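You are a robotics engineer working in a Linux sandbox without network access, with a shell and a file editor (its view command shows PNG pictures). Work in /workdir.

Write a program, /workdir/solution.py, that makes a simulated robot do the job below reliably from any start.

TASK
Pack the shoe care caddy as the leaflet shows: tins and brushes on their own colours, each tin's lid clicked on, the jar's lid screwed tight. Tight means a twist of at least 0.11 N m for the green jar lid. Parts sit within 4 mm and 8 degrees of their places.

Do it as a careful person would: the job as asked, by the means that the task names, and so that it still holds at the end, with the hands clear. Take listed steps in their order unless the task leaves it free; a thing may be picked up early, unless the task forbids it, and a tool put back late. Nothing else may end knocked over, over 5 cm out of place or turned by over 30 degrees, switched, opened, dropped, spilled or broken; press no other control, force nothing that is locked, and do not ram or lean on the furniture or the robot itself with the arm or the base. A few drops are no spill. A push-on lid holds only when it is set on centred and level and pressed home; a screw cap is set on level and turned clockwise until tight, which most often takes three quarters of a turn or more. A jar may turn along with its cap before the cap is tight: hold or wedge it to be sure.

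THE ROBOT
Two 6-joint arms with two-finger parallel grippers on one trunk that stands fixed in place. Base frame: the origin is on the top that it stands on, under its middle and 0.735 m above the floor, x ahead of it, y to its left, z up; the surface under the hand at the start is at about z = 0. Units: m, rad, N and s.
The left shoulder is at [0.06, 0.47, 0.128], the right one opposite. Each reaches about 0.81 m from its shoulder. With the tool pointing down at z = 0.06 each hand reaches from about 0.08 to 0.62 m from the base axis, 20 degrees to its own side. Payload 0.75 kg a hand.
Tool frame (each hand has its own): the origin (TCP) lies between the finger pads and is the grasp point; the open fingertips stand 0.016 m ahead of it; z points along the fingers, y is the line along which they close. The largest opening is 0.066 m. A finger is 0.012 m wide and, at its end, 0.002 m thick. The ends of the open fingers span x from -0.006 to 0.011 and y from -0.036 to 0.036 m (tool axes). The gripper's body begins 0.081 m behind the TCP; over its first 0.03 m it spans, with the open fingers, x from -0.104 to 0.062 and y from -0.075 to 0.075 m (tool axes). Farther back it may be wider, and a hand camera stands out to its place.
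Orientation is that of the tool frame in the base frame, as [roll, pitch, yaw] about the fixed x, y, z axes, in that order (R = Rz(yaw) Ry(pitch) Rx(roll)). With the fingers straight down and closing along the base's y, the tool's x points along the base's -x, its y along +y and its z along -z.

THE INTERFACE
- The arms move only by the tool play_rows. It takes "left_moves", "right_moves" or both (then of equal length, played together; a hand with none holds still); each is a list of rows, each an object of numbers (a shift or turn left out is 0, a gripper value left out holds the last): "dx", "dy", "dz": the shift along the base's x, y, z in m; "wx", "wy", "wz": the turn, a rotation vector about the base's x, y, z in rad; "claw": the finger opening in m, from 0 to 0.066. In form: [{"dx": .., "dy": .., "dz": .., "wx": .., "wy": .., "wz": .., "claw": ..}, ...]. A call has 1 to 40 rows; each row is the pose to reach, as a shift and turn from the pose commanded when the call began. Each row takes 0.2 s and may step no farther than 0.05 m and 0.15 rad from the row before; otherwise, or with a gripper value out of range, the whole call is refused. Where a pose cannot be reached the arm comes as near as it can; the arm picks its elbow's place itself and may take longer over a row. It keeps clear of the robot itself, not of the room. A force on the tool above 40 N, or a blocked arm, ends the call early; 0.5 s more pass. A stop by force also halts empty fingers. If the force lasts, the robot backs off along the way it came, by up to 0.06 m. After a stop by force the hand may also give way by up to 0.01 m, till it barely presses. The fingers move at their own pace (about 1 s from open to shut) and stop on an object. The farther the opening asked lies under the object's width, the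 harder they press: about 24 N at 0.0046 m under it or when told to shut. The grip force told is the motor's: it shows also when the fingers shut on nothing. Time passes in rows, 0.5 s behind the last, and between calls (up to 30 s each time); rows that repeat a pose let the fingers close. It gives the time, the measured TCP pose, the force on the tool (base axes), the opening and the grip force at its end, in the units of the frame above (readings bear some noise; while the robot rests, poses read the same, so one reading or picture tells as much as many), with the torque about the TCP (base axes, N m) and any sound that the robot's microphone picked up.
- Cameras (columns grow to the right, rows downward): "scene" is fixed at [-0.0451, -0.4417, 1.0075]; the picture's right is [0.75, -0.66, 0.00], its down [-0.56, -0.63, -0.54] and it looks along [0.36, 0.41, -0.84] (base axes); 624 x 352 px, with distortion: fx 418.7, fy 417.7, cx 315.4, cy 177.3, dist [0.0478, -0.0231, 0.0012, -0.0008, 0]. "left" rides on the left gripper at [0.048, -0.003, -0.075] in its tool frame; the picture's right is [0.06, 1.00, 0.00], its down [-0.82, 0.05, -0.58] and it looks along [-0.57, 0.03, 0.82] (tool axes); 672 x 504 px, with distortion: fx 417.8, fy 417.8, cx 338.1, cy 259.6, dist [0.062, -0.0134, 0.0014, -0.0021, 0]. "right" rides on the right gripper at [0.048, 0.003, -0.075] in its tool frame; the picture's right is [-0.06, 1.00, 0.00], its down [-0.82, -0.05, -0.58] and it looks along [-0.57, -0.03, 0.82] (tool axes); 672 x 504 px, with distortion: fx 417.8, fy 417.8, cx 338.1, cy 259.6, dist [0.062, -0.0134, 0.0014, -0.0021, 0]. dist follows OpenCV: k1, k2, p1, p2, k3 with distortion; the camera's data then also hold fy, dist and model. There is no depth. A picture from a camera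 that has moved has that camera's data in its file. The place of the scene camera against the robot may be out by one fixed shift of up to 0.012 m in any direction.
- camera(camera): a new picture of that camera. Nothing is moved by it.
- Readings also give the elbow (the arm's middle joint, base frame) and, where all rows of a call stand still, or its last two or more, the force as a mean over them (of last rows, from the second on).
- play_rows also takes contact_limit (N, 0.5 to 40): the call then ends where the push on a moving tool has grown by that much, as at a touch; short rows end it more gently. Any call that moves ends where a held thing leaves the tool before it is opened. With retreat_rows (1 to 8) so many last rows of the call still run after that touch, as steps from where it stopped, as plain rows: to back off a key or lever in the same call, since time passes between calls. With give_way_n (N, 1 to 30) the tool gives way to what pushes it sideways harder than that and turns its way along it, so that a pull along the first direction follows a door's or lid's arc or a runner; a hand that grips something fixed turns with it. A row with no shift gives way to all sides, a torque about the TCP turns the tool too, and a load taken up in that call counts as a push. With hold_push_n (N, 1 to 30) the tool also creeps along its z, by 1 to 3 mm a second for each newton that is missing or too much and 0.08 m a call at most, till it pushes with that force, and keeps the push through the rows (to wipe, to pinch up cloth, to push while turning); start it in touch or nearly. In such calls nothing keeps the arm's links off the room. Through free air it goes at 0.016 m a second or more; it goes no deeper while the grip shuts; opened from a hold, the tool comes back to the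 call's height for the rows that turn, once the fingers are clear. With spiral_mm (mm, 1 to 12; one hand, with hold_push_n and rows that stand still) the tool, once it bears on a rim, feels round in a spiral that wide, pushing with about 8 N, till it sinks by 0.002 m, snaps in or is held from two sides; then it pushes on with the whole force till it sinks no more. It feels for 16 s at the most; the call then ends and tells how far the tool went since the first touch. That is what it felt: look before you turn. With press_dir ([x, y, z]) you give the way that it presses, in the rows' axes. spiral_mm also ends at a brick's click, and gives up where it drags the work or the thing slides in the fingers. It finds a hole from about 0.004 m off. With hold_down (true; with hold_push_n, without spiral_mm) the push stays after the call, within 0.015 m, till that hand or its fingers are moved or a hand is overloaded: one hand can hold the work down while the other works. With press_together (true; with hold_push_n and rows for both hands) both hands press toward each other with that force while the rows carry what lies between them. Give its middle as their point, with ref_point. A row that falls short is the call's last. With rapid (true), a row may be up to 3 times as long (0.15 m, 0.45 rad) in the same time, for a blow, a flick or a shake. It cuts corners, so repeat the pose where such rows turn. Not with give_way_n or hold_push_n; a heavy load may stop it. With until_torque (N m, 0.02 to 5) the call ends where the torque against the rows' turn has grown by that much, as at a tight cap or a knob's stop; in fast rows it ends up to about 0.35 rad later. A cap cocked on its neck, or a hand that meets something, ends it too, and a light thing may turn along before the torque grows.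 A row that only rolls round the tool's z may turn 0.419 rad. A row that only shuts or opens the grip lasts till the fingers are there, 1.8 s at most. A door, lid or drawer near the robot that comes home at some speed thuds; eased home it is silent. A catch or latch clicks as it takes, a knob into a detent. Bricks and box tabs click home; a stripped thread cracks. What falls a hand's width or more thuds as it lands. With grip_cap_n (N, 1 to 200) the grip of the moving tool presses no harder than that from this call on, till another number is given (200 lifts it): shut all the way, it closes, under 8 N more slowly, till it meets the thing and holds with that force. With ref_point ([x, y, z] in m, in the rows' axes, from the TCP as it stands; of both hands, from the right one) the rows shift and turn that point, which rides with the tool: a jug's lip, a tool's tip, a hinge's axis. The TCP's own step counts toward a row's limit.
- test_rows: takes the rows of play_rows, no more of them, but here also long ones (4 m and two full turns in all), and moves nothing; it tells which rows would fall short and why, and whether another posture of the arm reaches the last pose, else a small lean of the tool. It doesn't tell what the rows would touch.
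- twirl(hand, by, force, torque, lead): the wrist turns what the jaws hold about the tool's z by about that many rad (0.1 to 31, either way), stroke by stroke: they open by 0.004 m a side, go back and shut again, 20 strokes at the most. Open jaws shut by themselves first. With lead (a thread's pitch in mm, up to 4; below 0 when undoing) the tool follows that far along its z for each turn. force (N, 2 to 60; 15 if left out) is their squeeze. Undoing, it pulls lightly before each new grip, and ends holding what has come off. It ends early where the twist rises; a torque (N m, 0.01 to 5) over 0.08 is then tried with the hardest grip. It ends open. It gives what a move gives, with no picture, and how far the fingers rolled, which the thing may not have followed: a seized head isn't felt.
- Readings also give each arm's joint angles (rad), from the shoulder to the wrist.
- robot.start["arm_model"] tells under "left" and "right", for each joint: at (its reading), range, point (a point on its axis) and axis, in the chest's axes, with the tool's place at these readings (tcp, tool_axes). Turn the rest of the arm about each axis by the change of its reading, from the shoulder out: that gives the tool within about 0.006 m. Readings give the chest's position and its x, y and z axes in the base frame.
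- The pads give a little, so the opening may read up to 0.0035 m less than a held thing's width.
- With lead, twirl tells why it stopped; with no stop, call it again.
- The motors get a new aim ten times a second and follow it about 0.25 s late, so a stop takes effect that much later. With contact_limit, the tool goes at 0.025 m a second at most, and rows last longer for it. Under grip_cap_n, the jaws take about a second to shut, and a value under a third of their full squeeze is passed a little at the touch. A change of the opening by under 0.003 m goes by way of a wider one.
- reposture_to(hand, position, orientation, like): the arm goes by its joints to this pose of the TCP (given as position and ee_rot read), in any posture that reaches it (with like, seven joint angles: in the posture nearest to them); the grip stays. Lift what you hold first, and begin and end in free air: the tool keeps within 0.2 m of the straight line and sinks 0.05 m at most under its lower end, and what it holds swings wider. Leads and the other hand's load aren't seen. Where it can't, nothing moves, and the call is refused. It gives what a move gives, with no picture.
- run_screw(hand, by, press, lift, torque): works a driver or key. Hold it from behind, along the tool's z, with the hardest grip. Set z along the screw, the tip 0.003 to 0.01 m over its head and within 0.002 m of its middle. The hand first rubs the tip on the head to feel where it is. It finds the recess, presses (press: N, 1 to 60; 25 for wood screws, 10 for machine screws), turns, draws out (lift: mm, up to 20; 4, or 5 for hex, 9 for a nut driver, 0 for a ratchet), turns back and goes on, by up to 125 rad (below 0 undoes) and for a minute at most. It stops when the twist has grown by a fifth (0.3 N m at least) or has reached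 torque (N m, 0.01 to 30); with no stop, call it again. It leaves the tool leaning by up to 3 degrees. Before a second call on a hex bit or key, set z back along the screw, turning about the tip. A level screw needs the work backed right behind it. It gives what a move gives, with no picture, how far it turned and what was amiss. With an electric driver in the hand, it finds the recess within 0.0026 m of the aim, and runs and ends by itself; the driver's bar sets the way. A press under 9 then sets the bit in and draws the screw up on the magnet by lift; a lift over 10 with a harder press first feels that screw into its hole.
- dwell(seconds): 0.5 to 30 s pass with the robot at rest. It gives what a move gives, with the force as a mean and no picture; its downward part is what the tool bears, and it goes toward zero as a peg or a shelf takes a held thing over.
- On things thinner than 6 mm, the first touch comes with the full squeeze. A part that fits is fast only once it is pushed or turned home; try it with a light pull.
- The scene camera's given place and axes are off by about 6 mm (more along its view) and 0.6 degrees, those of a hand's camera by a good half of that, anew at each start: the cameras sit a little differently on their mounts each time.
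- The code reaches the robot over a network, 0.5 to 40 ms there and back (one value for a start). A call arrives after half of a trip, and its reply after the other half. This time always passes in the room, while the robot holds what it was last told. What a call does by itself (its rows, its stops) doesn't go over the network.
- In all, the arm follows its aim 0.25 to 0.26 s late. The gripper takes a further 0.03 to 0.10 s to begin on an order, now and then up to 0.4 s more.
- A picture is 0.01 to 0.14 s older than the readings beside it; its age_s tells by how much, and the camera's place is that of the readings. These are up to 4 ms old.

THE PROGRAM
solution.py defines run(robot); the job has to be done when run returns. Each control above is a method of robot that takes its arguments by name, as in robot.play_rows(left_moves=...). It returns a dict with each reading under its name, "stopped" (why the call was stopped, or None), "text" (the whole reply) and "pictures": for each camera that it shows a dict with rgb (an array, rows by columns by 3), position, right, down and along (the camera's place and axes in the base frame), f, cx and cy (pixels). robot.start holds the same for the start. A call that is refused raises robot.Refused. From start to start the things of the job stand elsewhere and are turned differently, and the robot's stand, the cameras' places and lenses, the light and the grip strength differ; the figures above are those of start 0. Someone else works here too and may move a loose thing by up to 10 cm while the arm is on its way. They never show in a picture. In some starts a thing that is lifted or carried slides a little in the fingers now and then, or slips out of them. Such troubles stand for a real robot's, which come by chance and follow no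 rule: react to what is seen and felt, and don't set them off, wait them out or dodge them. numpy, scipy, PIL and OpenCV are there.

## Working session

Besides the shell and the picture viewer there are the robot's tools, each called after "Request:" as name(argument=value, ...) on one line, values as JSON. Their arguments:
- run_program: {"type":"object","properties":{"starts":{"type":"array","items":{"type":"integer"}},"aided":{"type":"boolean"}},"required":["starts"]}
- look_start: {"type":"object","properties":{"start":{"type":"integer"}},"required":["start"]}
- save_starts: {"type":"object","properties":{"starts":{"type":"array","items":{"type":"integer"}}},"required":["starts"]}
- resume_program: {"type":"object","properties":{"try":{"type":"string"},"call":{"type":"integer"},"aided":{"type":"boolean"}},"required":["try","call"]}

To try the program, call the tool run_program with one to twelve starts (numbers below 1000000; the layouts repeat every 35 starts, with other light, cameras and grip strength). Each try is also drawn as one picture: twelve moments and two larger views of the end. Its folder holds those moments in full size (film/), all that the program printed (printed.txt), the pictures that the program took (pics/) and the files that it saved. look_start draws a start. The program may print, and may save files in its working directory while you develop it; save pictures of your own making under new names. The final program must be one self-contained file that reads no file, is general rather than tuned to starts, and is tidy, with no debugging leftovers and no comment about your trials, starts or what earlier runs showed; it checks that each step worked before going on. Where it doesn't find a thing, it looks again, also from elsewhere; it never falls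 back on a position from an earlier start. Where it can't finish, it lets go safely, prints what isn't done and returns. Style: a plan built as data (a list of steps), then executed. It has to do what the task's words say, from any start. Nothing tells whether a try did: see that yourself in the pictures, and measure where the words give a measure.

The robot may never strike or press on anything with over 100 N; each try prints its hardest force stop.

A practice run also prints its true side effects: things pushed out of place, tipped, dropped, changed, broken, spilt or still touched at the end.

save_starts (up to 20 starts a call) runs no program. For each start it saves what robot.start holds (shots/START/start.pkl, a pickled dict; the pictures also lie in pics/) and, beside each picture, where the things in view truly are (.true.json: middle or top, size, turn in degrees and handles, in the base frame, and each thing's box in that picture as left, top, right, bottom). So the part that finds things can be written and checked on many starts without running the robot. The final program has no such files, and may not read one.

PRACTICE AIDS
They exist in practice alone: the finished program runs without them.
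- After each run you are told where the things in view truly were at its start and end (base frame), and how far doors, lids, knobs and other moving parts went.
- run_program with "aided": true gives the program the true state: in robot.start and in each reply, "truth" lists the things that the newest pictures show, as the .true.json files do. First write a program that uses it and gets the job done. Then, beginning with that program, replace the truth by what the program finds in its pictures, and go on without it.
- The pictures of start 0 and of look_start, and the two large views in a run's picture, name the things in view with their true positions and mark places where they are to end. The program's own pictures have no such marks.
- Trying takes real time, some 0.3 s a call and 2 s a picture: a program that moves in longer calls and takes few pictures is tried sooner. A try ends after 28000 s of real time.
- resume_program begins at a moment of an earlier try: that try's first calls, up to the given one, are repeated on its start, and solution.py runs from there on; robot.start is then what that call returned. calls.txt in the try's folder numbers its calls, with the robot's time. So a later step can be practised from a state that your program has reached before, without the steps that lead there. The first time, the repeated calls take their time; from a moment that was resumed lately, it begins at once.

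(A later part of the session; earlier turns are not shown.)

View /workdir/v/a.png

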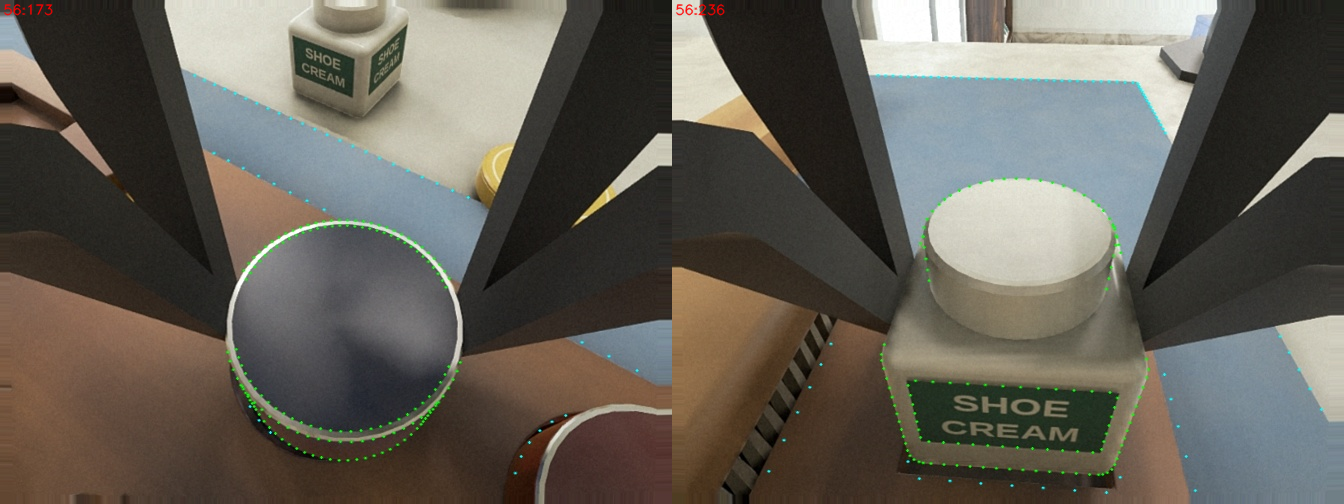

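```bash
cd /workdir && wc -l src/*.py && cat src/a_math.py src/b_arm.py
```

```text
   86 src/a_math.py
  244 src/b_arm.py
   31 src/c00_paints.py
  125 src/c0_shapes.py
   99 src/c1_room.py
  149 src/d_models.py
  236 src/e_vision.py
  164 src/f_find.py
  251 src/g_cell.py
  275 src/h_pack.py
  215 src/i_job.py
 1875 total
import cv2
import numpy as np
from scipy.linalg import block_diag
from scipy.ndimage import gaussian_filter
from scipy.spatial import ConvexHull
from scipy.spatial.distance import cdist
from scipy.spatial.transform import Rotation

MM = 0.001
DEG = np.pi / 180
X, Y, Z = np.eye(3)


# ---------------------------------------------------------------- poses

def spin(vector):
    """Rotation matrices of rotation vectors."""
    vector = np.asarray(vector, float)
    return Rotation.from_rotvec(vector.reshape(-1, 3)).as_matrix().reshape(vector.shape + (3,))


def unspin(matrix):
    """Rotation vectors of rotation matrices."""
    return Rotation.from_matrix(matrix.reshape(-1, 3, 3)).as_rotvec().reshape(matrix.shape[:-1])


def about(axis, angle):
    return spin(np.multiply.outer(angle, axis))


def pose(place=(0, 0, 0), axes=np.eye(3)):
    place, axes = np.asarray(place, float), np.asarray(axes)
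    frame = np.zeros(np.broadcast_shapes(place.shape[:-1], axes.shape[:-2]) + (4, 4))
    frame[..., :3, :3], frame[..., :3, 3], frame[..., 3, 3] = axes, place, 1
    return frame


def at(frame):
    return frame[..., :3, 3]


def axes_of(frame):
    return frame[..., :3, :3]


def inverse(frame):
    back = np.swapaxes(axes_of(frame), -1, -2)
    return pose(-np.einsum('...ij,...j->...i', back, at(frame)), back)


def carry(frame, points):
    """Points given in a frame (or in many), seen from outside it."""
    return points @ np.swapaxes(axes_of(frame), -1, -2) + at(frame)[..., None, :]


def nudge(frame, twist):
    """The frame shifted by twist[:3] and turned about its own origin by twist[3:]."""
    twist = np.asarray(twist, float)
    return pose(at(frame) + twist[..., :3], spin(twist[..., 3:]) @ axes_of(frame))


def twist_between(start, end):
    turn = axes_of(end) @ np.swapaxes(axes_of(start), -1, -2)
    return np.concatenate([at(end) - at(start), unspin(turn)], -1)


def shifted(frame, shift):
    return pose(at(frame) + shift, axes_of(frame))


def size(vector):
    return np.linalg.norm(vector, axis=-1)


def unit(vector):
    vector = np.asarray(vector, float)
    return vector / (size(vector)[..., None] + 1e-12)


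def tool_axes(yaw=0.0, pitch=0.0, roll=0.0):
    """Fingers down, leaning by pitch toward the heading yaw, where the hand camera also looks."""
    return about(Z, yaw) @ about(-Y, pitch) @ about(X, roll) @ np.diag([-1.0, 1.0, -1.0])


def wrap(angle):
    return (angle + np.pi) % (2 * np.pi) - np.pi
# ---------------------------------------------------------------- arms

UPPER_ARM = np.array([0.06, 0.0, 0.3])
FOREARM, HAND = 0.3, 0.2
FLANGE = np.array([[0.0, 0.0, 1.0], [0.0, 1.0, 0.0], [-1.0, 0.0, 0.0]])
REAL_JOINTS = [0, 1, 3, 4, 5, 6]
COUNT = 0.00154
STIFFNESS = np.array([90.0, 300.0, 250.0, 80.0, 45.0, 12.0])
RUN_UP = np.array([8, 14, 12, 8, 8, 8]) * 1e-3
WIDE = 0.066
CADDY_GUESS = np.array([0.33, 0.0, 0.0])


class Trouble(Exception):
    """A step did not go as meant; it may be tried anew."""


def chain(q):
    """Tool pose, elbow and wrist, all measured from the shoulder."""
    q = np.asarray(q)
    upper = about(Z, q[..., 0]) @ about(Y, q[..., 1])
    fore = upper @ about(Y, q[..., 2] - np.pi / 2)
    hand = fore @ about(X, q[..., 3]) @ about(Y, q[..., 4]) @ about(X, q[..., 5])
    elbow = upper @ UPPER_ARM
    wrist = elbow + FOREARM * fore[..., 0]
    return pose(wrist + HAND * hand[..., 0], hand @ FLANGE), elbow, wrist


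def unchain(tool):
    """Elbow-up joint angles for tool poses measured from the shoulder; nan where out of reach."""
    wrist = at(tool) - HAND * tool[..., :3, 2]
    out, far, upper = np.hypot(wrist[..., 0], wrist[..., 1]), size(wrist), size(UPPER_ARM)
    kink = np.arctan2(UPPER_ARM[0], UPPER_ARM[2])
    cosine = (far ** 2 - upper ** 2 - FOREARM ** 2) / (2 * upper * FOREARM)
    bend = np.arccos(np.clip(cosine, -1, 1))
    waist = np.arctan2(wrist[..., 1], wrist[..., 0])
    lean = np.arctan2(out, wrist[..., 2]) - np.arctan2(FOREARM * np.sin(bend), upper + FOREARM * np.cos(bend))
    fore = about(Z, waist) @ about(Y, lean + bend - np.pi / 2)
    m = np.swapaxes(fore, -1, -2) @ axes_of(tool) @ FLANGE.T
    q = np.stack([waist, lean - kink, bend + kink, np.arctan2(m[..., 1, 0], -m[..., 2, 0]),
                  np.arccos(np.clip(m[..., 0, 0], -1, 1)), np.arctan2(m[..., 0, 1], m[..., 0, 2])], -1)
    return np.where((np.abs(cosine) < 1)[..., None], q, np.nan)


def dead_band(q):
    """How far each motor's aim must lead before its joint slides; the shoulder's grows with its load."""
    return np.array([3.0, 3.0 + 40 * size(chain(q)[2][:2]), 6.0, 2.5, 3.0, 3.0]) * 1e-3


class ArmModel:
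    """Where an arm's camera truly is at given joint readings, learnt from every sight of the caddy.

    Unknown are the six joints' zeros, the shoulder's place and the camera's seat on the hand.
    """

    def __init__(self, base, mount):
        self.first_base, self.first_mount, self.sights = base, mount, []
        self.prior = np.diag(np.r_[0.05, 0.03, 0.03, 0.06, 0.05, 0.06, 0.04, 0.04, 0.008,
                                   [0.004] * 3, [0.006] * 3] ** -2.0)
        self.errors, self.doubt = np.zeros(15), np.linalg.inv(self.prior)

    @property
    def offsets(self):
        return self.errors[:6]

    @property
    def base(self):
        return self.first_base + self.errors[6:9]

    @property
    def mount(self):
        return nudge(self.first_mount, self.errors[9:])

    def eyes(self, q):
        """For rows of readings: the camera's poses, their slopes by the unknowns, and their scatter."""
        errors = self.errors + np.vstack([np.zeros(15), 1e-5 * np.eye(15)])[:, None]
        eyes = shifted(chain(q + errors[..., :6])[0], self.first_base + errors[..., 6:9]) \
            @ nudge(self.first_mount, errors[..., 9:])
        slopes = np.moveaxis(twist_between(eyes[0], eyes[1:]), 0, -1) / 1e-5
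        scatter = slopes[..., :6] @ np.swapaxes(slopes[..., :6], 1, 2) * (0.6 * COUNT) ** 2
        return eyes[0], slopes, scatter + spread(0.2 * MM, 5e-4)

    def expect(self, q):
        """The camera's pose at these readings, and the doubt about it."""
        (eye,), (slopes,), (scatter,) = self.eyes(q[None])
        return eye, slopes @ self.doubt @ slopes.T + scatter

    def learn(self, q, eye, known):
        self.sights.append((q, eye, known))
        q, seen, known = map(np.array, zip(*self.sights))
        for attempt in range(3):
            eyes, slopes, scatter = self.eyes(q)
            misses = twist_between(eyes, seen)
            weights = np.linalg.solve(np.eye(6) + known @ scatter, known)
            if attempt:
                weights /= 1 + np.einsum('ni,nij,nj->n', misses, weights, misses)[:, None, None] / 20
            self.doubt = np.linalg.inv(self.prior + (np.swapaxes(slopes, 1, 2) @ weights @ slopes).sum(0))
            pull = np.einsum('nia,nij,nj->a', slopes, weights, misses)
            self.errors = self.errors + self.doubt @ (pull - self.prior @ self.errors)


class Arm:
    """One arm. Angles are the read ones, mirrored for the left arm; poses are true ones, in the caddy's frame.

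    The motors' friction gives each joint a dead band. Moves lead the aim by that band and
    then take it back, so that the joint lands on its mark and does not creep afterwards.
    """

    def __init__(self, robot, side):
        model = robot.start['arm_model'][side]
        self.robot, self.side, self.reply = robot, side, robot.start
        self.mirror = np.array([-1, 1, 1, -1, 1, -1]) if side == 'left' else np.ones(6)
        self.limits = np.sort(np.array(model['range'])[REAL_JOINTS] * self.mirror[:, None], 1)
        self.shoulder = np.add(model['point'][1], robot.start['chest position'])
        self.slack = np.zeros(6)
        self.model = ArmModel(self.shoulder - CADDY_GUESS, self.read_mount())
        self.drift, self.gain = np.eye(4), None
        self.held, self.grip, self.width, self.sounds = None, np.eye(4), 0.0, ''
        self.rest = np.array([0.3, -0.15, 1.45, 0.0, 1.75, 0.0]) * [self.mirror[0], 1, 1, 1, 1, 1]

    def read_mount(self):
        read = pose(self.reply[self.side + '_position'],
                    Rotation.from_euler('xyz', self.reply[self.side + '_ee_rot']).as_matrix())
        return inverse(read) @ picture_pose(self.reply['pictures'][self.side])

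    @property
    def q(self):
        return np.array(self.reply[self.side + '_joint angles'])[REAL_JOINTS] * self.mirror

    @property
    def opening(self):
        return self.reply[self.side + '_opening']

    @property
    def gripping(self):
        return max(self.width - 0.006, 0.0005) < self.opening < self.width + 0.005

    def ask(self, control, **arguments):
        try:
            reply = getattr(self.robot, control)(**arguments)
        except self.robot.Refused as refusal:
            raise Trouble(str(refusal))
        self.sounds += str(reply.get('heard') or '')
        return reply

    def tool(self, q=None):
        q = self.q if q is None else q
        return self.drift @ shifted(chain(q + self.model.offsets)[0], self.model.base)

    def solve(self, tool):
        return unchain(shifted(inverse(self.drift) @ tool, -self.model.base)) - self.model.offsets

    def line(self, start, end, step):
        """Joint angles along the straight way between two tool poses."""
        twist = twist_between(start, end)
        count = int(max(size(twist[:3]), 0.15 * size(twist[3:])) / step) + 3
        return self.solve(nudge(start, np.outer(np.arange(1, count + 1) / count, twist)))

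    def play(self, aims, claw=None, **options):
        """Sends joint aims as rows, in as many calls as it takes; returns why it stopped, if it did."""
        frames = chain(np.vstack([self.q + self.slack, aims]))[0]
        rows = [frames[0]]
        for end in frames[1:]:
            start, twist = rows[-1], twist_between(rows[-1], end)
            count = int(max(size(twist[:3]) / 0.045, size(twist[3:]) / 0.14)) + 1
            rows += [nudge(start, twist * (i + 1) / count) for i in range(count)]
        while len(rows) > 1:
            twists = twist_between(rows[0], np.array(rows[1:41]))
            twists = twists[np.maximum.accumulate(size(twists[:, 3:])) < 2.95]
            rows = rows[len(twists):]
            moves = [dict(zip(('dx', 'dy', 'dz', 'wx', 'wy', 'wz'), map(float, twist))) for twist in twists]
            if claw is not None:
                moves = [dict(move, claw=float(claw)) for move in moves]
            self.reply = self.ask('play_rows', **{self.side + '_moves': moves}, **options)
            if self.reply['stopped']:
                return self.reply['stopped']
        return None

    def claw(self, opening, **options):
        self.reply = self.ask('play_rows', **{self.side + '_moves': [{'claw': float(opening)}] * 2}, **options)

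    def follow(self, path, touching=False, rest=2, **options):
        """Runs along joint angles. When touching, what is left short stays on the books as a push."""
        start, path = self.q, np.atleast_2d(path)
        mark, way, aims = start.copy(), np.zeros(6), []
        for q in path:
            moved = np.abs(q - mark) > 0.6 * COUNT
            way, mark = np.where(moved, np.sign(q - mark), way), np.where(moved, q, mark)
            aims.append(q + way * dead_band(q))
        stopped = self.play(aims + [aims[-1]] * rest + [path[-1]], **options)
        left = path[-1] - self.q
        slid = (way != 0) & (np.abs(self.q - start) > COUNT)
        self.slack = np.zeros(6) if stopped else left if touching else np.where(slid, 0, left - way * np.abs(left))
        return stopped

    def press(self, force):
        """Bears straight down with this force (N) by the spring of the joints, then eases off; returns why it stopped."""
        q = self.q
        levers = (at(self.tool(q + 1e-4 * np.eye(6))) - at(self.tool()))[:, 2] / 1e-4
        lead = -levers * force / STIFFNESS - np.sign(levers) * (np.abs(levers) > 0.1) * dead_band(q)
        stopped = self.play(q + np.outer([0.3, 0.5, 0.65, 0.8, 0.9, 1, 1, 1, 1, 0.6, 0.2, 0], lead))
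        self.slack = np.zeros(6) if stopped else q - self.q
        return stopped

    def twist(self, sink, torque):
        """Rolls the hand clockwise, sinking so far per rad. Where the torque rises, it creeps on till it bears that much.

        Returns the torque that it bore at rest, or 0 if the wrist came to its end.
        """
        roll, borne = np.eye(6)[5], 0.0
        angles = np.arange(0.1, self.limits[5, 1] - 0.3 - self.q[5], 0.1)
        path = self.solve(shifted(self.tool(), -sink * np.outer(angles, Z))) + np.outer(angles, roll)
        if self.follow(path, until_torque=0.8 * torque):
            for q in self.q + np.outer(np.arange(0.02, 0.25, 0.02), roll):
                self.follow(q, touching=True)
                borne = -np.dot(self.reply[self.side + '_moment'], chain(self.q)[0][:3, 2])
                note('   creep', self.q[5] * 1e3, q[5] * 1e3, '%.3f' % borne)
                if abs(borne) > torque:
                    break
        return abs(borne)


class Landing:
    """Approaches of one place, each with all joints sliding the same way. The arm's misses there are averaged out."""

    def __init__(self, arm, back):
        self.arm, self.back, self.way, self.aim, self.tries = arm, back, None, None, []

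    def go(self, tool):
        arm = self.arm
        goal, top = arm.solve(np.array([tool, shifted(tool, self.back)]))
        if not np.isfinite(goal + top).all():
            raise Trouble('out of reach')
        if self.way is None:
            self.way = np.where(goal - top > -0.002, 1, -1)
        misses = [aim - arm.solve(reached) for aim, reached in self.tries[-4:]]
        self.aim = goal + sum(misses) / max(len(misses), 1)
        run_up = self.way * np.maximum(np.abs(goal - top), RUN_UP)
        stopped = arm.follow(self.aim - np.outer([1, 1, 0.8, 0.6, 0.48, 0.38, 0.3, 0.22, 0.15, 0.1, 0.05, 0], run_up), True)
        if stopped:
            raise Trouble(stopped)

    def ended_at(self, tool):
        self.tries.append((self.aim, tool))
```

```bash
cd /workdir && cat src/c00_paints.py src/c0_shapes.py src/c1_room.py
```

```text
# ---------------------------------------------------------------- paints

GLINT = (205, 200, 190)

# Colour, scatter of its brightness, depth of its shadows, gloss and scatter of its hue.
PAINTS = {
    'any': ((185, 172, 148), 0.15, 0.45, 0.02, 0.08),
    'table': ((216, 203, 173), 0.08, 0.1, 0.008, 0.015),
    'mat': ((138, 149, 148), 0.06, 0.1, 0.001, 0.015),
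    'wood': ((163, 112, 71), 0.08, 0.14, 0.003, 0.015),
    'hole': ((58, 35, 16), 0.27, 0.13, 0.001, 0.02),
    'red': ((162, 62, 50), 0.1, 0.15, 0.012, 0.035),
    'blue': ((65, 88, 125), 0.1, 0.17, 0.02, 0.025),
    'yellow': ((212, 165, 52), 0.1, 0.12, 0.015, 0.03),
    'black': ((82, 77, 67), 0.3, 0.1, 0.01, 0.015),
    'cream': ((206, 189, 151), 0.06, 0.08, 0.008, 0.015),
    'red wax': ((112, 66, 53), 0.08, 0.04, 0.006, 0.02),
    'blue wax': ((75, 72, 75), 0.08, 0.04, 0.006, 0.02),
    'yellow wax': ((187, 125, 62), 0.08, 0.04, 0.008, 0.02),
    'white': ((221, 210, 184), 0.1, 0.25, 0.008, 0.02),
    'green': ((72, 102, 70), 0.1, 0.12, 0.005, 0.035),
    'label': ((70, 88, 64), 0.22, 0.08, 0.05, 0.02),
    'teal': ((48, 108, 97), 0.3, 0.06, 0.004, 0.025),
    'purple': ((92, 60, 104), 0.3, 0.14, 0.012, 0.035),
    'grey': ((208, 194, 164), 0.1, 0.35, 0.005, 0.018),
    'beech': ((195, 149, 91), 0.08, 0.14, 0.004, 0.027),
    'bristle': ((88, 76, 62), 0.15, 0.1, 0.008, 0.015),
    'orange': ((188, 100, 50), 0.09, 0.08, 0.015, 0.035),
    'soot': ((28, 26, 21), 0.35, 0.15, 0.001, 0.02),
    'tan': ((100, 86, 58), 0.4, 0.15, 0.004, 0.025),
}
# ---------------------------------------------------------------- shapes

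BEVELS = unit(np.delete(np.mgrid[-1:2, -1:2, -1:2].reshape(3, -1).T, 13, 0))


def slab(z, length, width, corner=0.0, x=0.0, y=0.0):
    """Corners of a level rectangle, rounded by corner. All sizes of shapes are given in mm."""
    steps = int(min(10, np.ceil(2.5 * np.sqrt(corner))))
    angles = (np.arange(4)[:, None] + np.linspace(0, 1, steps + 1)) * np.pi / 2
    hubs = np.array([[1, 1], [-1, 1], [-1, -1], [1, -1]]) * (np.array([length, width]) / 2 - corner)
    rim = (hubs[:, None] + corner * np.stack([np.cos(angles), np.sin(angles)], -1)).reshape(-1, 2)
    return np.c_[rim + [x, y], np.full(len(rim), z)]


def disc(z, diameter, x=0.0, y=0.0):
    return slab(z, diameter, diameter, diameter / 2, x, y)


def edge_rows(start, end, normals, spacing):
    """Rows of: a point on an edge, its direction, the normals of its two faces, its share of the length."""
    count = int(size(end - start) / spacing) + 1
    rest = np.r_[unit(end - start), np.ravel(normals), size(end - start) / count]
    return [np.r_[start + (end - start) * (i + 0.5) / count, rest] for i in range(count)]


class Part:
    """A convex body of one paint. A mark is paint only: it neither hides nor blocks."""

    def __init__(self, paint, *corners, mark=False):
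        self.paint, self.mark = list(PAINTS).index(paint), mark
        self.hull = ConvexHull(np.unique(np.vstack(corners).round(4), axis=0) * MM)
        self.corners = self.hull.points[self.hull.vertices]
        self.planes = np.unique(self.hull.equations.round(6), axis=0)
        self.walls = np.unique(np.vstack([self.planes, np.c_[BEVELS, -(self.corners @ BEVELS.T).max(0)].round(6)]), axis=0)

    def height(self, points):
        """How far points lie outside."""
        return (points @ self.walls[:, :3].T + self.walls[:, 3]).max(-1)

    def hides(self, points, eye, margin):
        near = points @ self.planes[:, :3].T + self.planes[:, 3] - margin
        far = self.planes[:, :3] @ eye + self.planes[:, 3] - margin
        cross = near / np.where(np.abs(near - far) < 1e-12, 1e-12, near - far)
        enter, leave = np.where(near > 0, cross, 0).max(1), np.where(far > 0, cross, 1).min(1)
        return (enter < leave) & ~((near > 0) & (far > 0)).any(1)

    def edges(self, spacing):
        rows, hull = [], self.hull
        for face, (ends, others) in enumerate(zip(hull.simplices, hull.neighbors)):
            for skip, other in enumerate(others):
                normals = hull.equations[[face, other], :3]
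                if other > face and normals[0] @ normals[1] < 0.9999:
                    rows += edge_rows(*hull.points[np.delete(ends, skip)], normals, spacing)
        return np.array(rows)

    def skin(self, spacing):
        """Points spread evenly over the faces, and their normals."""
        corners = self.hull.points[self.hull.simplices]
        areas = np.cumsum(size(np.cross(corners[:, 1] - corners[:, 0], corners[:, 2] - corners[:, 0]))) / 2
        order = np.arange(int(areas[-1] / spacing ** 2) + 1) + 0.5
        faces = np.searchsorted(areas, order / len(order) * areas[-1])
        out, across = np.sqrt(order * 0.7549 % 1), order * 0.5698 % 1
        shares = np.stack([1 - out, out * across, out * (1 - across)], 1)
        return np.einsum('nk,nkd->nd', shares, corners[faces]), self.hull.equations[faces, :3]


def mark(paint, outline, inward=-Z):
    """A patch of paint with this outline, on a face that has the body on its inward side."""
    return Part(paint, outline - 0.05 * inward, outline + 0.5 * inward, mark=True)


class Shape:
    """A union of parts, with the edges and the skin by which pictures are matched."""

    def __init__(self, *parts, spacing=3 * MM):
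        self.parts, self.spacing = parts, spacing
        self.solids = [part for part in parts if not part.mark]
        self.corners = np.vstack([part.corners for part in self.solids])
        self.low, self.high = self.corners.min(0), self.corners.max(0)
        self.middle, self.reach = (self.low + self.high) / 2, size(self.high - self.low) / 2
        edges, skin = [], []
        for part in parts:
            rows, (points, normals) = part.edges(spacing), part.skin(1.5 * spacing)
            edges.append(rows[self.height(rows[:, :3]) > -0.1 * MM])
            bare = np.min([other.height(points + 0.02 * MM * normals) for other in parts], 0) > 0
            skin.append(np.c_[points, normals, np.full(len(points), part.paint)][bare])
        self.edges, skin = np.vstack(edges), np.vstack(skin)
        self.skin, self.normals, self.paints = skin[:, :3], skin[:, 3:6], skin[:, 6].astype(int)

    def height(self, points):
        return np.min([part.height(points) for part in self.solids], 0)

    def hides(self, points, eye, margin=-0.15 * MM):
        """Which points this shape hides from the eye; all are given in its own frame."""
        rays, hidden = unit(points - eye), np.zeros(len(points), bool)
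        close = size(np.cross(rays, self.middle - eye)) < self.reach + margin
        for part in self.solids if close.any() else ():
            hidden[close] |= part.hides(points[close], eye, margin)
        return hidden

    def outline(self, eye):
        """The contours and creases that the eye sees, as edge rows that end with 1 for a contour."""
        rows = self.edges
        first, second = (((eye - rows[:, :3]) * rows[:, i:i + 3]).sum(1) > 0 for i in (6, 9))
        sharp = (rows[:, 6:9] * rows[:, 9:12]).sum(1) < 0.5
        rows = np.c_[rows, first != second][(first != second) | (first & sharp)]
        return rows[~self.hides(rows[:, :3], eye)]


def shell(paint, thickness, rings):
    """A thin body whose edges curl toward y. Each ring gives its height, its half width and its curl."""
    angles = np.radians([0, 25, 48, 70, 90, 110, 132, 155, 180, 205, 228, 250, 270, 290, 312, 335])
    grid = np.array([np.c_[half * np.cos(angles), thickness / 2 * (np.sin(angles) - 1) + curl * np.cos(angles) ** 2,
                           np.full(16, z)] for z, half, curl in rings])
    shape = Shape(*(Part(paint, *grid[ring:ring + 2, np.r_[side:side + 3, -side - 2:1 - side]])
                    for ring in range(len(rings) - 1) for side in (0, 2, 4, 6)))
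    grid, after = grid * MM, np.roll(grid, -1, 1) * MM
    faces = np.vstack([[[-Z] * 16], unit(np.cross(after[1:] - grid[:-1], grid[1:] - after[:-1])), [[Z] * 16]])
    rows = []
    for ring, side in np.ndindex(grid.shape[:2]):
        rows += edge_rows(grid[ring, side], after[ring, side], faces[ring:ring + 2, side], shape.spacing)
        if ring:
            rows += edge_rows(*grid[ring - 1:ring + 1, side], faces[ring, [side - 1, side]], shape.spacing)
    shape.edges = np.array(rows)
    return shape
# ---------------------------------------------------------------- keeping clear

def finger_section(back):
    """Corners of a finger's cross-section, so many mm back from its tip; y counts from the jaw's face."""
    return np.array([[x, y, 16.7 - back] for x in (-2.3 - 0.35 * back, 7.9 + 0.2 * back)
                     for y in (0.5 + 0.1 * back, 2.2 + 0.45 * back)])


def finger_balls(back):
    low, high = finger_section(back)[[0, 3]]
    radius = 0.57 * (high - low)[1]
    return [[x, (low + high)[1] / 2, low[2], radius] for x in np.linspace(low[0] + radius / 2, high[0] - radius / 2, 3)]


FINGER = [np.vstack([finger_section(0), finger_section(52)]) * MM,
          np.vstack([finger_section(50)] + [slab(z, 56, 25, x=1.5, y=17.5) for z in (-46, -56)]) * MM]
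FINGER_BALLS = np.vstack([finger_balls(back) for back in (0.5, 4, 8, 13, 20, 29, 40, 52)]
                         + [[[-13, 19, -50, 16], [16, 19, -50, 16], [-6, 19, -68, 16], [8, 19, -68, 16]]]) * MM
PALM_BALLS = np.array([[x, y, -90, 23] for x in (-12, 10) for y in range(-63, 64, 21)]
                      + [[48, 0, -85, 23], [-13, 0, -115, 38], [-62, 0, -124, 28], [-92, 0, -114, 36],
                         [0, 0, -155, 40], [0, 0, -200, 44]]) * MM
ARM_RADII = np.r_[[0.056] * 4, [0.045] * 5]
ROOMY = 0.03
GUARD = [(0.113, -0.065), (0.084, -0.01)]
LEVERS = np.array([0.5, 0.5, 0.4, 0.22, 0.22, 0.12])


def hand_balls(opening):
    finger = FINGER_BALLS + [0, opening / 2, 0, 0]
    return np.vstack([finger, finger * [1, -1, 1, 1], PALM_BALLS])


def body_balls(arm, q, hand):
    """Centres (pose, ball, xyz) and radii of the balls that wrap an arm and the given ones at its tool."""
    q = np.atleast_2d(q) + arm.model.offsets
    tool, elbow, wrist = chain(q)
    corner = about(Z, q[:, 0]) @ about(Y, q[:, 1]) @ Z * UPPER_ARM[2]
    links = [0.6 * corner, 0.8 * corner, corner, elbow] + list(np.linspace(elbow, wrist, 7)[1:-1])
    centres = np.concatenate([carry(tool, hand[:, :3]), np.stack(links, 1)], 1) + arm.model.base
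    return centres.astype(np.float32), np.r_[hand[:, 3], ARM_RADII].astype(np.float32)


def gaps_to(bodies, centres, radii):
    """For each pose and each body (a shape and its pose): the room left to the balls, up to ROOMY."""
    gaps = np.full((len(centres), len(bodies)), ROOMY)
    low, high = (np.moveaxis(centres + side * (radii[:, None] + ROOMY), -1, 0).copy() for side in (-1, 1))
    least, most = low.min((1, 2)), high.max((1, 2))
    for index, (shape, frame) in enumerate(bodies):
        back = inverse(frame)
        for part in shape.solids:
            corners = carry(frame, part.corners)
            start, end = corners.min(0), corners.max(0)
            if (start > most).any() or (end < least).any():
                continue
            near = low[2] < end[2]
            for axis in (0, 1):
                near &= (low[axis] < end[axis]) & (high[axis] > start[axis])
            poses, which = np.nonzero(near)
            np.minimum.at(gaps[:, index], poses, part.height(carry(back, centres[poses, which])) - radii[which])
    return gaps


def gap_between(centres, radii, other_centres, other_radii):
    """For each pose: the room left to one set of balls that stands still."""
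    gaps = np.full(len(centres), ROOMY)
    middle = other_centres.mean(0)
    reach = (size(other_centres - middle) + other_radii).max() + ROOMY
    poses, which = np.nonzero(size(centres - middle) - radii < reach)
    if len(poses):
        apart = (cdist(centres[poses, which], other_centres) - other_radii).min(1) - radii[which]
        np.minimum.at(gaps, poses, apart)
    return gaps


def guard_gap(q, hand):
    """For each pose: the room left before the robot bars the hand from its pedestal, which it does by its readings."""
    centres = carry(chain(np.atleast_2d(q))[0], hand[:, :3])
    gaps = [np.maximum(size(centres[..., :2]) - radius, centres[..., 2] - top) for radius, top in GUARD]
    return (np.min(gaps, 0) - hand[:, 3]).min(1).clip(None, ROOMY)


def strain(arm, q):
    """How ill a posture suits fine work: near a joint's end, a straight elbow or a straight wrist; inf if barred."""
    room = np.minimum(q - arm.limits[:, 0], arm.limits[:, 1] - q).min(-1)
    true = q + arm.model.offsets
    margins = np.stack([room - 0.03, true[..., 2] - 0.4, true[..., 4] - 0.2], -1)
    cost = (np.maximum(1 - margins / [0.15, 0.45, 0.5], 0) ** 2).sum(-1) + 0.25 * true[..., 3] ** 2
    return np.where((margins > 0).all(-1), cost, np.inf)


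def stride(first, second):
    """Roughly how far the hand or any corner of it travels between two postures."""
    return size((second - first) * LEVERS)


def through(stops, step):
    """Joint angles along straight runs between stops, without the first."""
    return np.vstack([np.linspace(start, end, int(stride(start, end) / step) + 2)[1:]
                      for start, end in zip(stops, stops[1:])])
```

```bash
cd /workdir && cat src/d_models.py
```

```text
# ---------------------------------------------------------------- what stands on the table

MAT_TOP, DECK_TOP, RACK_TOP = 8 * MM, 31 * MM, 54 * MM

MAT = Part('mat', slab(0, 319.3, 879.3, x=9), slab(8, 319.3, 879.3, x=9))
CADDY = Shape(
    MAT, Part('wood', slab(5, 194, 320), slab(31, 194, 320)),
    Part('wood', slab(25, 44, 320, x=75), slab(54, 44, 320, x=75)),
    mark('red', disc(31, 51.5, -59, 115)), mark('blue', disc(31, 51.5, -59, 40)),
    mark('yellow', disc(31, 51.5, -59, -35)), mark('wood', slab(31, 45.6, 45.6, 0, -59, -115)),
    mark('black', slab(31, 36.2, 114.4, 0, 11, 78)), mark('cream', slab(31, 36.2, 114.4, 0, 11, -78)),
    mark('hole', disc(54, 27.4, 75, -126)), mark('hole', slab(54, 21.4, 41.4, 0, 75, -60)),
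    mark('hole', slab(54, 7.4, 24.8, 0, 75, 8)), mark('hole', disc(54, 14.2, 75, 70)),
    mark('hole', disc(54, 14.2, 75, 128)), spacing=7 * MM)

TABLE = Shape(Part('table', slab(-30, 802, 1205, x=-9, y=2.5), slab(0, 802, 1205, x=-9, y=2.5)), spacing=0.1)
WALLS = Shape(Part('table', slab(0, 1200, 200, y=705), slab(900, 1200, 200, y=705)),
              Part('table', slab(0, 200, 1600, x=492), slab(900, 200, 1600, x=492)), spacing=0.2)
LEAFLET = Shape(Part('any', slab(0, 194, 422, x=284), slab(266, 8, 422, x=284)), spacing=0.05)
FOG = Shape(Part('any', slab(-200, 700, 1200, x=40), slab(0, 700, 1200, x=40)), spacing=0.2)
POLE = Shape(Part('any', disc(0, 84), disc(650, 84), disc(650, 84, x=-200)), spacing=0.1)
PEDESTAL = Shape(Part('any', *(slab(z, *sides) for z in (0, 25) for sides in ((204, 90), (90, 204)))),
                 Part('any', disc(0, 150), disc(100, 150)), spacing=0.1)


# ---------------------------------------------------------------- the loose things

PAD = np.array([3.0, 0.0, 10.0]) * MM
LENS = np.array([48.0, 0.0, -75.0]) * MM
ROUND = 24
UPRIGHT, OVERTURNED, ON_SIDE = np.eye(3), about(X, np.pi), about(X, np.pi / 2)
ON_EDGE = about(Y, np.pi / 2)


def foot_in_view(shape, tool):
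    """The share of a held thing's lowest edge that the hand camera sees."""
    foot = shape.edges[shape.edges[:, 2] < 1.6 * MM, :3]
    rays = carry(inverse(tool), foot) - LENS
    shown = np.abs(np.arctan2(-rays[:, 0], rays[:, 2]) - 34 * DEG) < 27 * DEG
    return (shown & ~shape.hides(foot, carry(tool, LENS[None])[0])).mean()


class Kind:
    """A sort of thing: its shape, how many turns about its z leave it the same, how it can lie and be held.

    A pinch is a point in it (y and z), the axis along which the fingers close, the width there (mm) and a cost.
    Let go at the tilt of `topple`, it tips onto its foot.
    """

    def __init__(self, shape, turns, rests, pinches, topple=None, pad=PAD):
        self.shape, self.turns, self.rests, self.topple = shape, turns, np.array(rests), topple
        self.twins = pose(axes=about(Z, np.arange(turns) * 2 * np.pi / turns))
        self.lows = (self.rests[:, None] @ axes_of(self.twins))[:, :, 2].reshape(-1, 3)
        grips = []
        for y, z, closing, width, cost in pinches:
            ahead = -Y if closing[2] else -Z
            for side in (closing, -closing)[:1 + (turns % 2 or closing is Z)]:
                for pitch in np.arange(-180, 180, 15) * DEG:
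                    axes = about(side, pitch) @ np.stack([np.cross(side, ahead), side, ahead], 1)
                    tool = pose(np.array([0, y, z]) * MM - axes @ pad, axes)
                    hand = hand_balls(width * MM + 2 * MM)
                    outward = axes[:, 2] @ unit(np.array([0, y, z]) * MM - shape.middle)
                    if outward < 0.1 and (shape.height(carry(tool, hand[:, :3])) - hand[:, 3]).min() > -0.6 * MM:
                        grips.append((tool, width * MM, cost + (foot_in_view(shape, tool) < 0.1) * (z / 50) ** 2))
        self.grips, self.widths, self.costs = map(np.array, zip(*grips))


def tin(colour):
    shape = Shape(Part(colour, disc(0, 50), disc(22, 50)), mark(colour + ' wax', disc(22, 46.5)))
    return Kind(shape, ROUND, [UPRIGHT, OVERTURNED, ON_SIDE], [(0, 18.5, Y, 50, 0), (0, 4, Y, 50, 1)])


def tin_lid(colour):
    shape = Shape(Part(colour, disc(0, 53.6), disc(9, 53.6), disc(10, 52)),
                  mark(colour, disc(10, 46.5)), mark(colour, disc(10, 43.5)))
    return Kind(shape, ROUND, [UPRIGHT], [(0, 8.7, Y, 53.6, 0), (0, 10.5, Y, 53.6, 0.6)])


def brush(back, bristles):
    levels = [(18.4, 4), (19.6, 1.2), (22.5, 0.1), (28, 0.1), (31, 0.85), (33.2, 2.9), (34, 5.6)]
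    shape = Shape(Part(back, *(slab(z, 120 - 2 * inset, 40 - 2 * inset, 6.6 - inset) for z, inset in levels)),
                  Part(bristles, slab(0, 111, 32.8), slab(19, 111, 32.8)), spacing=4 * MM)
    return Kind(shape, 2, [UPRIGHT, OVERTURNED, ON_SIDE],
                [(0, 27, Y, 40, 0), (0, 10, Y, 33, 1), (12, 17, Z, 34, 1)], about(X, 28 * DEG))


LABEL = np.array([[22, y, z] for y in (-17, 17) for z in (12.7, 32.7)])
JAR = Kind(Shape(Part('white', *(slab(z, 44 - 2 * inset, 44 - 2 * inset, 4 - inset)
                                 for z, inset in ((0, 3.3), (1, 1), (3.5, 0), (34.5, 0), (36.7, 1), (37.7, 3.2)))),
                 Part('white', disc(30, 34), disc(48.2, 34), disc(49, 32.4)),
                 *(mark('label', LABEL @ about(Z, k * np.pi / 2).T, about(Z, k * np.pi / 2) @ -X) for k in range(4))),
           4, [UPRIGHT, OVERTURNED, ON_SIDE],
           [(0, 26, Y, 44, 0), (0, 12, Y, 44, 1)] + [(0, 47, about(Z, k * np.pi / 8) @ Y, 34, 0.6) for k in range(4)])
JAR_LID = Kind(Shape(Part('green', disc(0, 41), disc(14, 41))), ROUND, [UPRIGHT], [(0, 10, Y, 41, 0)], pad=PAD * Z)
STICK = Kind(Shape(Part('teal', disc(0, 26), disc(51, 26)), Part('white', disc(51, 26), disc(76, 26), disc(78, 22.8))),
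             ROUND, [UPRIGHT, ON_SIDE], [(0, 58, Y, 26, 0)])
ERASER = Kind(Shape(Part('grey', *(slab(z, 40 - 2 * inset, 20 - 2 * inset, 2 - inset)
                                   for z, inset in ((0, 1.4), (0.6, 0.4), (2, 0), (56, 0), (57.4, 0.4), (58, 1.4)))),
                    Part('purple', slab(16, 40.4, 20.4, 1.5), slab(52, 40.4, 20.4, 1.5))),
              2, [UPRIGHT, ON_SIDE, ON_EDGE], [(0, 46, Y, 20, 0), (0, 46, X, 40, 0.1)])
DAUBER = Kind(Shape(Part('beech', disc(0, 12), disc(0.6, 13), disc(71, 13)),
                    Part('beech', disc(70.2, 12.7), disc(78, 23), disc(85, 23)),
                    Part('bristle', disc(85, 20.2), disc(102.2, 26), disc(104, 8))),
              ROUND, [UPRIGHT, about(X, 86.4 * DEG)], [(0, 52.5, Y, 13, 0), (0, 97, Y, 25, 0.1)])
HORN = Kind(shell('orange', 3, [(0, 11.3, 1), (40, 11.6, 1.2), (54.5, 13, 2.2), (72, 16.5, 3.9), (85, 19, 5.5),
                                (105.4, 19, 5.3), (116.2, 13.8, 2.7), (120, 7, 0.5)]),
            1, [UPRIGHT, about(X, 89 * DEG), about(X, -92 * DEG)],
            [(0, 95, X, 38, 0), (7.5, 95, X, 38, 0.5), (-4, 95, X, 38, 0.5), (0, 100, Y, 6, 2)])
BLOCK = Kind(Shape(Part('beech', slab(0, 45, 165), slab(30, 45, 165)), mark('hole', disc(30, 14.3, y=55)),
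                   mark('hole', disc(30, 14.3)), mark('hole', slab(30, 7.4, 24.8, y=-55)), spacing=5 * MM),
             1, [UPRIGHT], [(0, 25, X, 45, 0)])


class Thing:
    """A loose thing: where it is, if known, and where it belongs: in a pocket with this rim, or on another thing."""

    def __init__(self, name, kind, place=(0, 0, 0), rim=0, turn=0, lean=0, under=None):
        self.name, self.kind, self.shape, self.lean, self.under = name, kind, kind.shape, lean * DEG, under
        self.place, self.depth = pose(np.array(place) * MM, about(Z, turn * DEG)), (rim - place[2]) * MM
        self.frame, self.last_seen, self.packed, self.fast = None, None, False, False

    @property
    def home(self):
        if self.under is None or not self.under.packed:
            return self.place
        return shifted(self.place, (at(self.under.frame) - at(self.place)).clip(-MM, MM) * [1, 1, 0])

    @property
    def entry(self):
        """The pose in which it is let go: at home, or leaning away from the rack to leave the hand room."""
        return nudge(self.home, [0, 0, self.shape.high[1] * np.sin(self.lean), 0, -self.lean, 0])

    def lose(self):
        self.frame, self.last_seen, self.packed, self.fast = None, self.frame, False, False


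def parts_list():
    jar = Thing('jar', JAR, (-59, -115, 22), 31)
    things = [Thing('block', BLOCK),
              Thing('first dauber', DAUBER, (75, 128, 22), 54), Thing('second dauber', DAUBER, (75, 70, 22), 54),
              Thing('horn', HORN, (75, 8, 22), 54, 90), Thing('eraser', ERASER, (75, -60, 22), 54, 90),
              Thing('stick', STICK, (75, -126, 22), 54),
              Thing('black brush', brush('black', 'soot'), (11, 78, 22), 31, 90, 8),
              Thing('beige brush', brush('beech', 'tan'), (11, -78, 22), 31, 90, 3),
              jar, Thing('jar lid', JAR_LID, (-59, -115, 64.5), 71, under=jar)]
    for colour, y in (('red', 115), ('blue', 40), ('yellow', -35)):
        things.append(Thing(colour + ' tin', tin(colour), (-59, y, 22), 31))
        things.append(Thing(colour + ' lid', tin_lid(colour), (-59, y, 37.5), 44, under=things[-1]))
    return things
```

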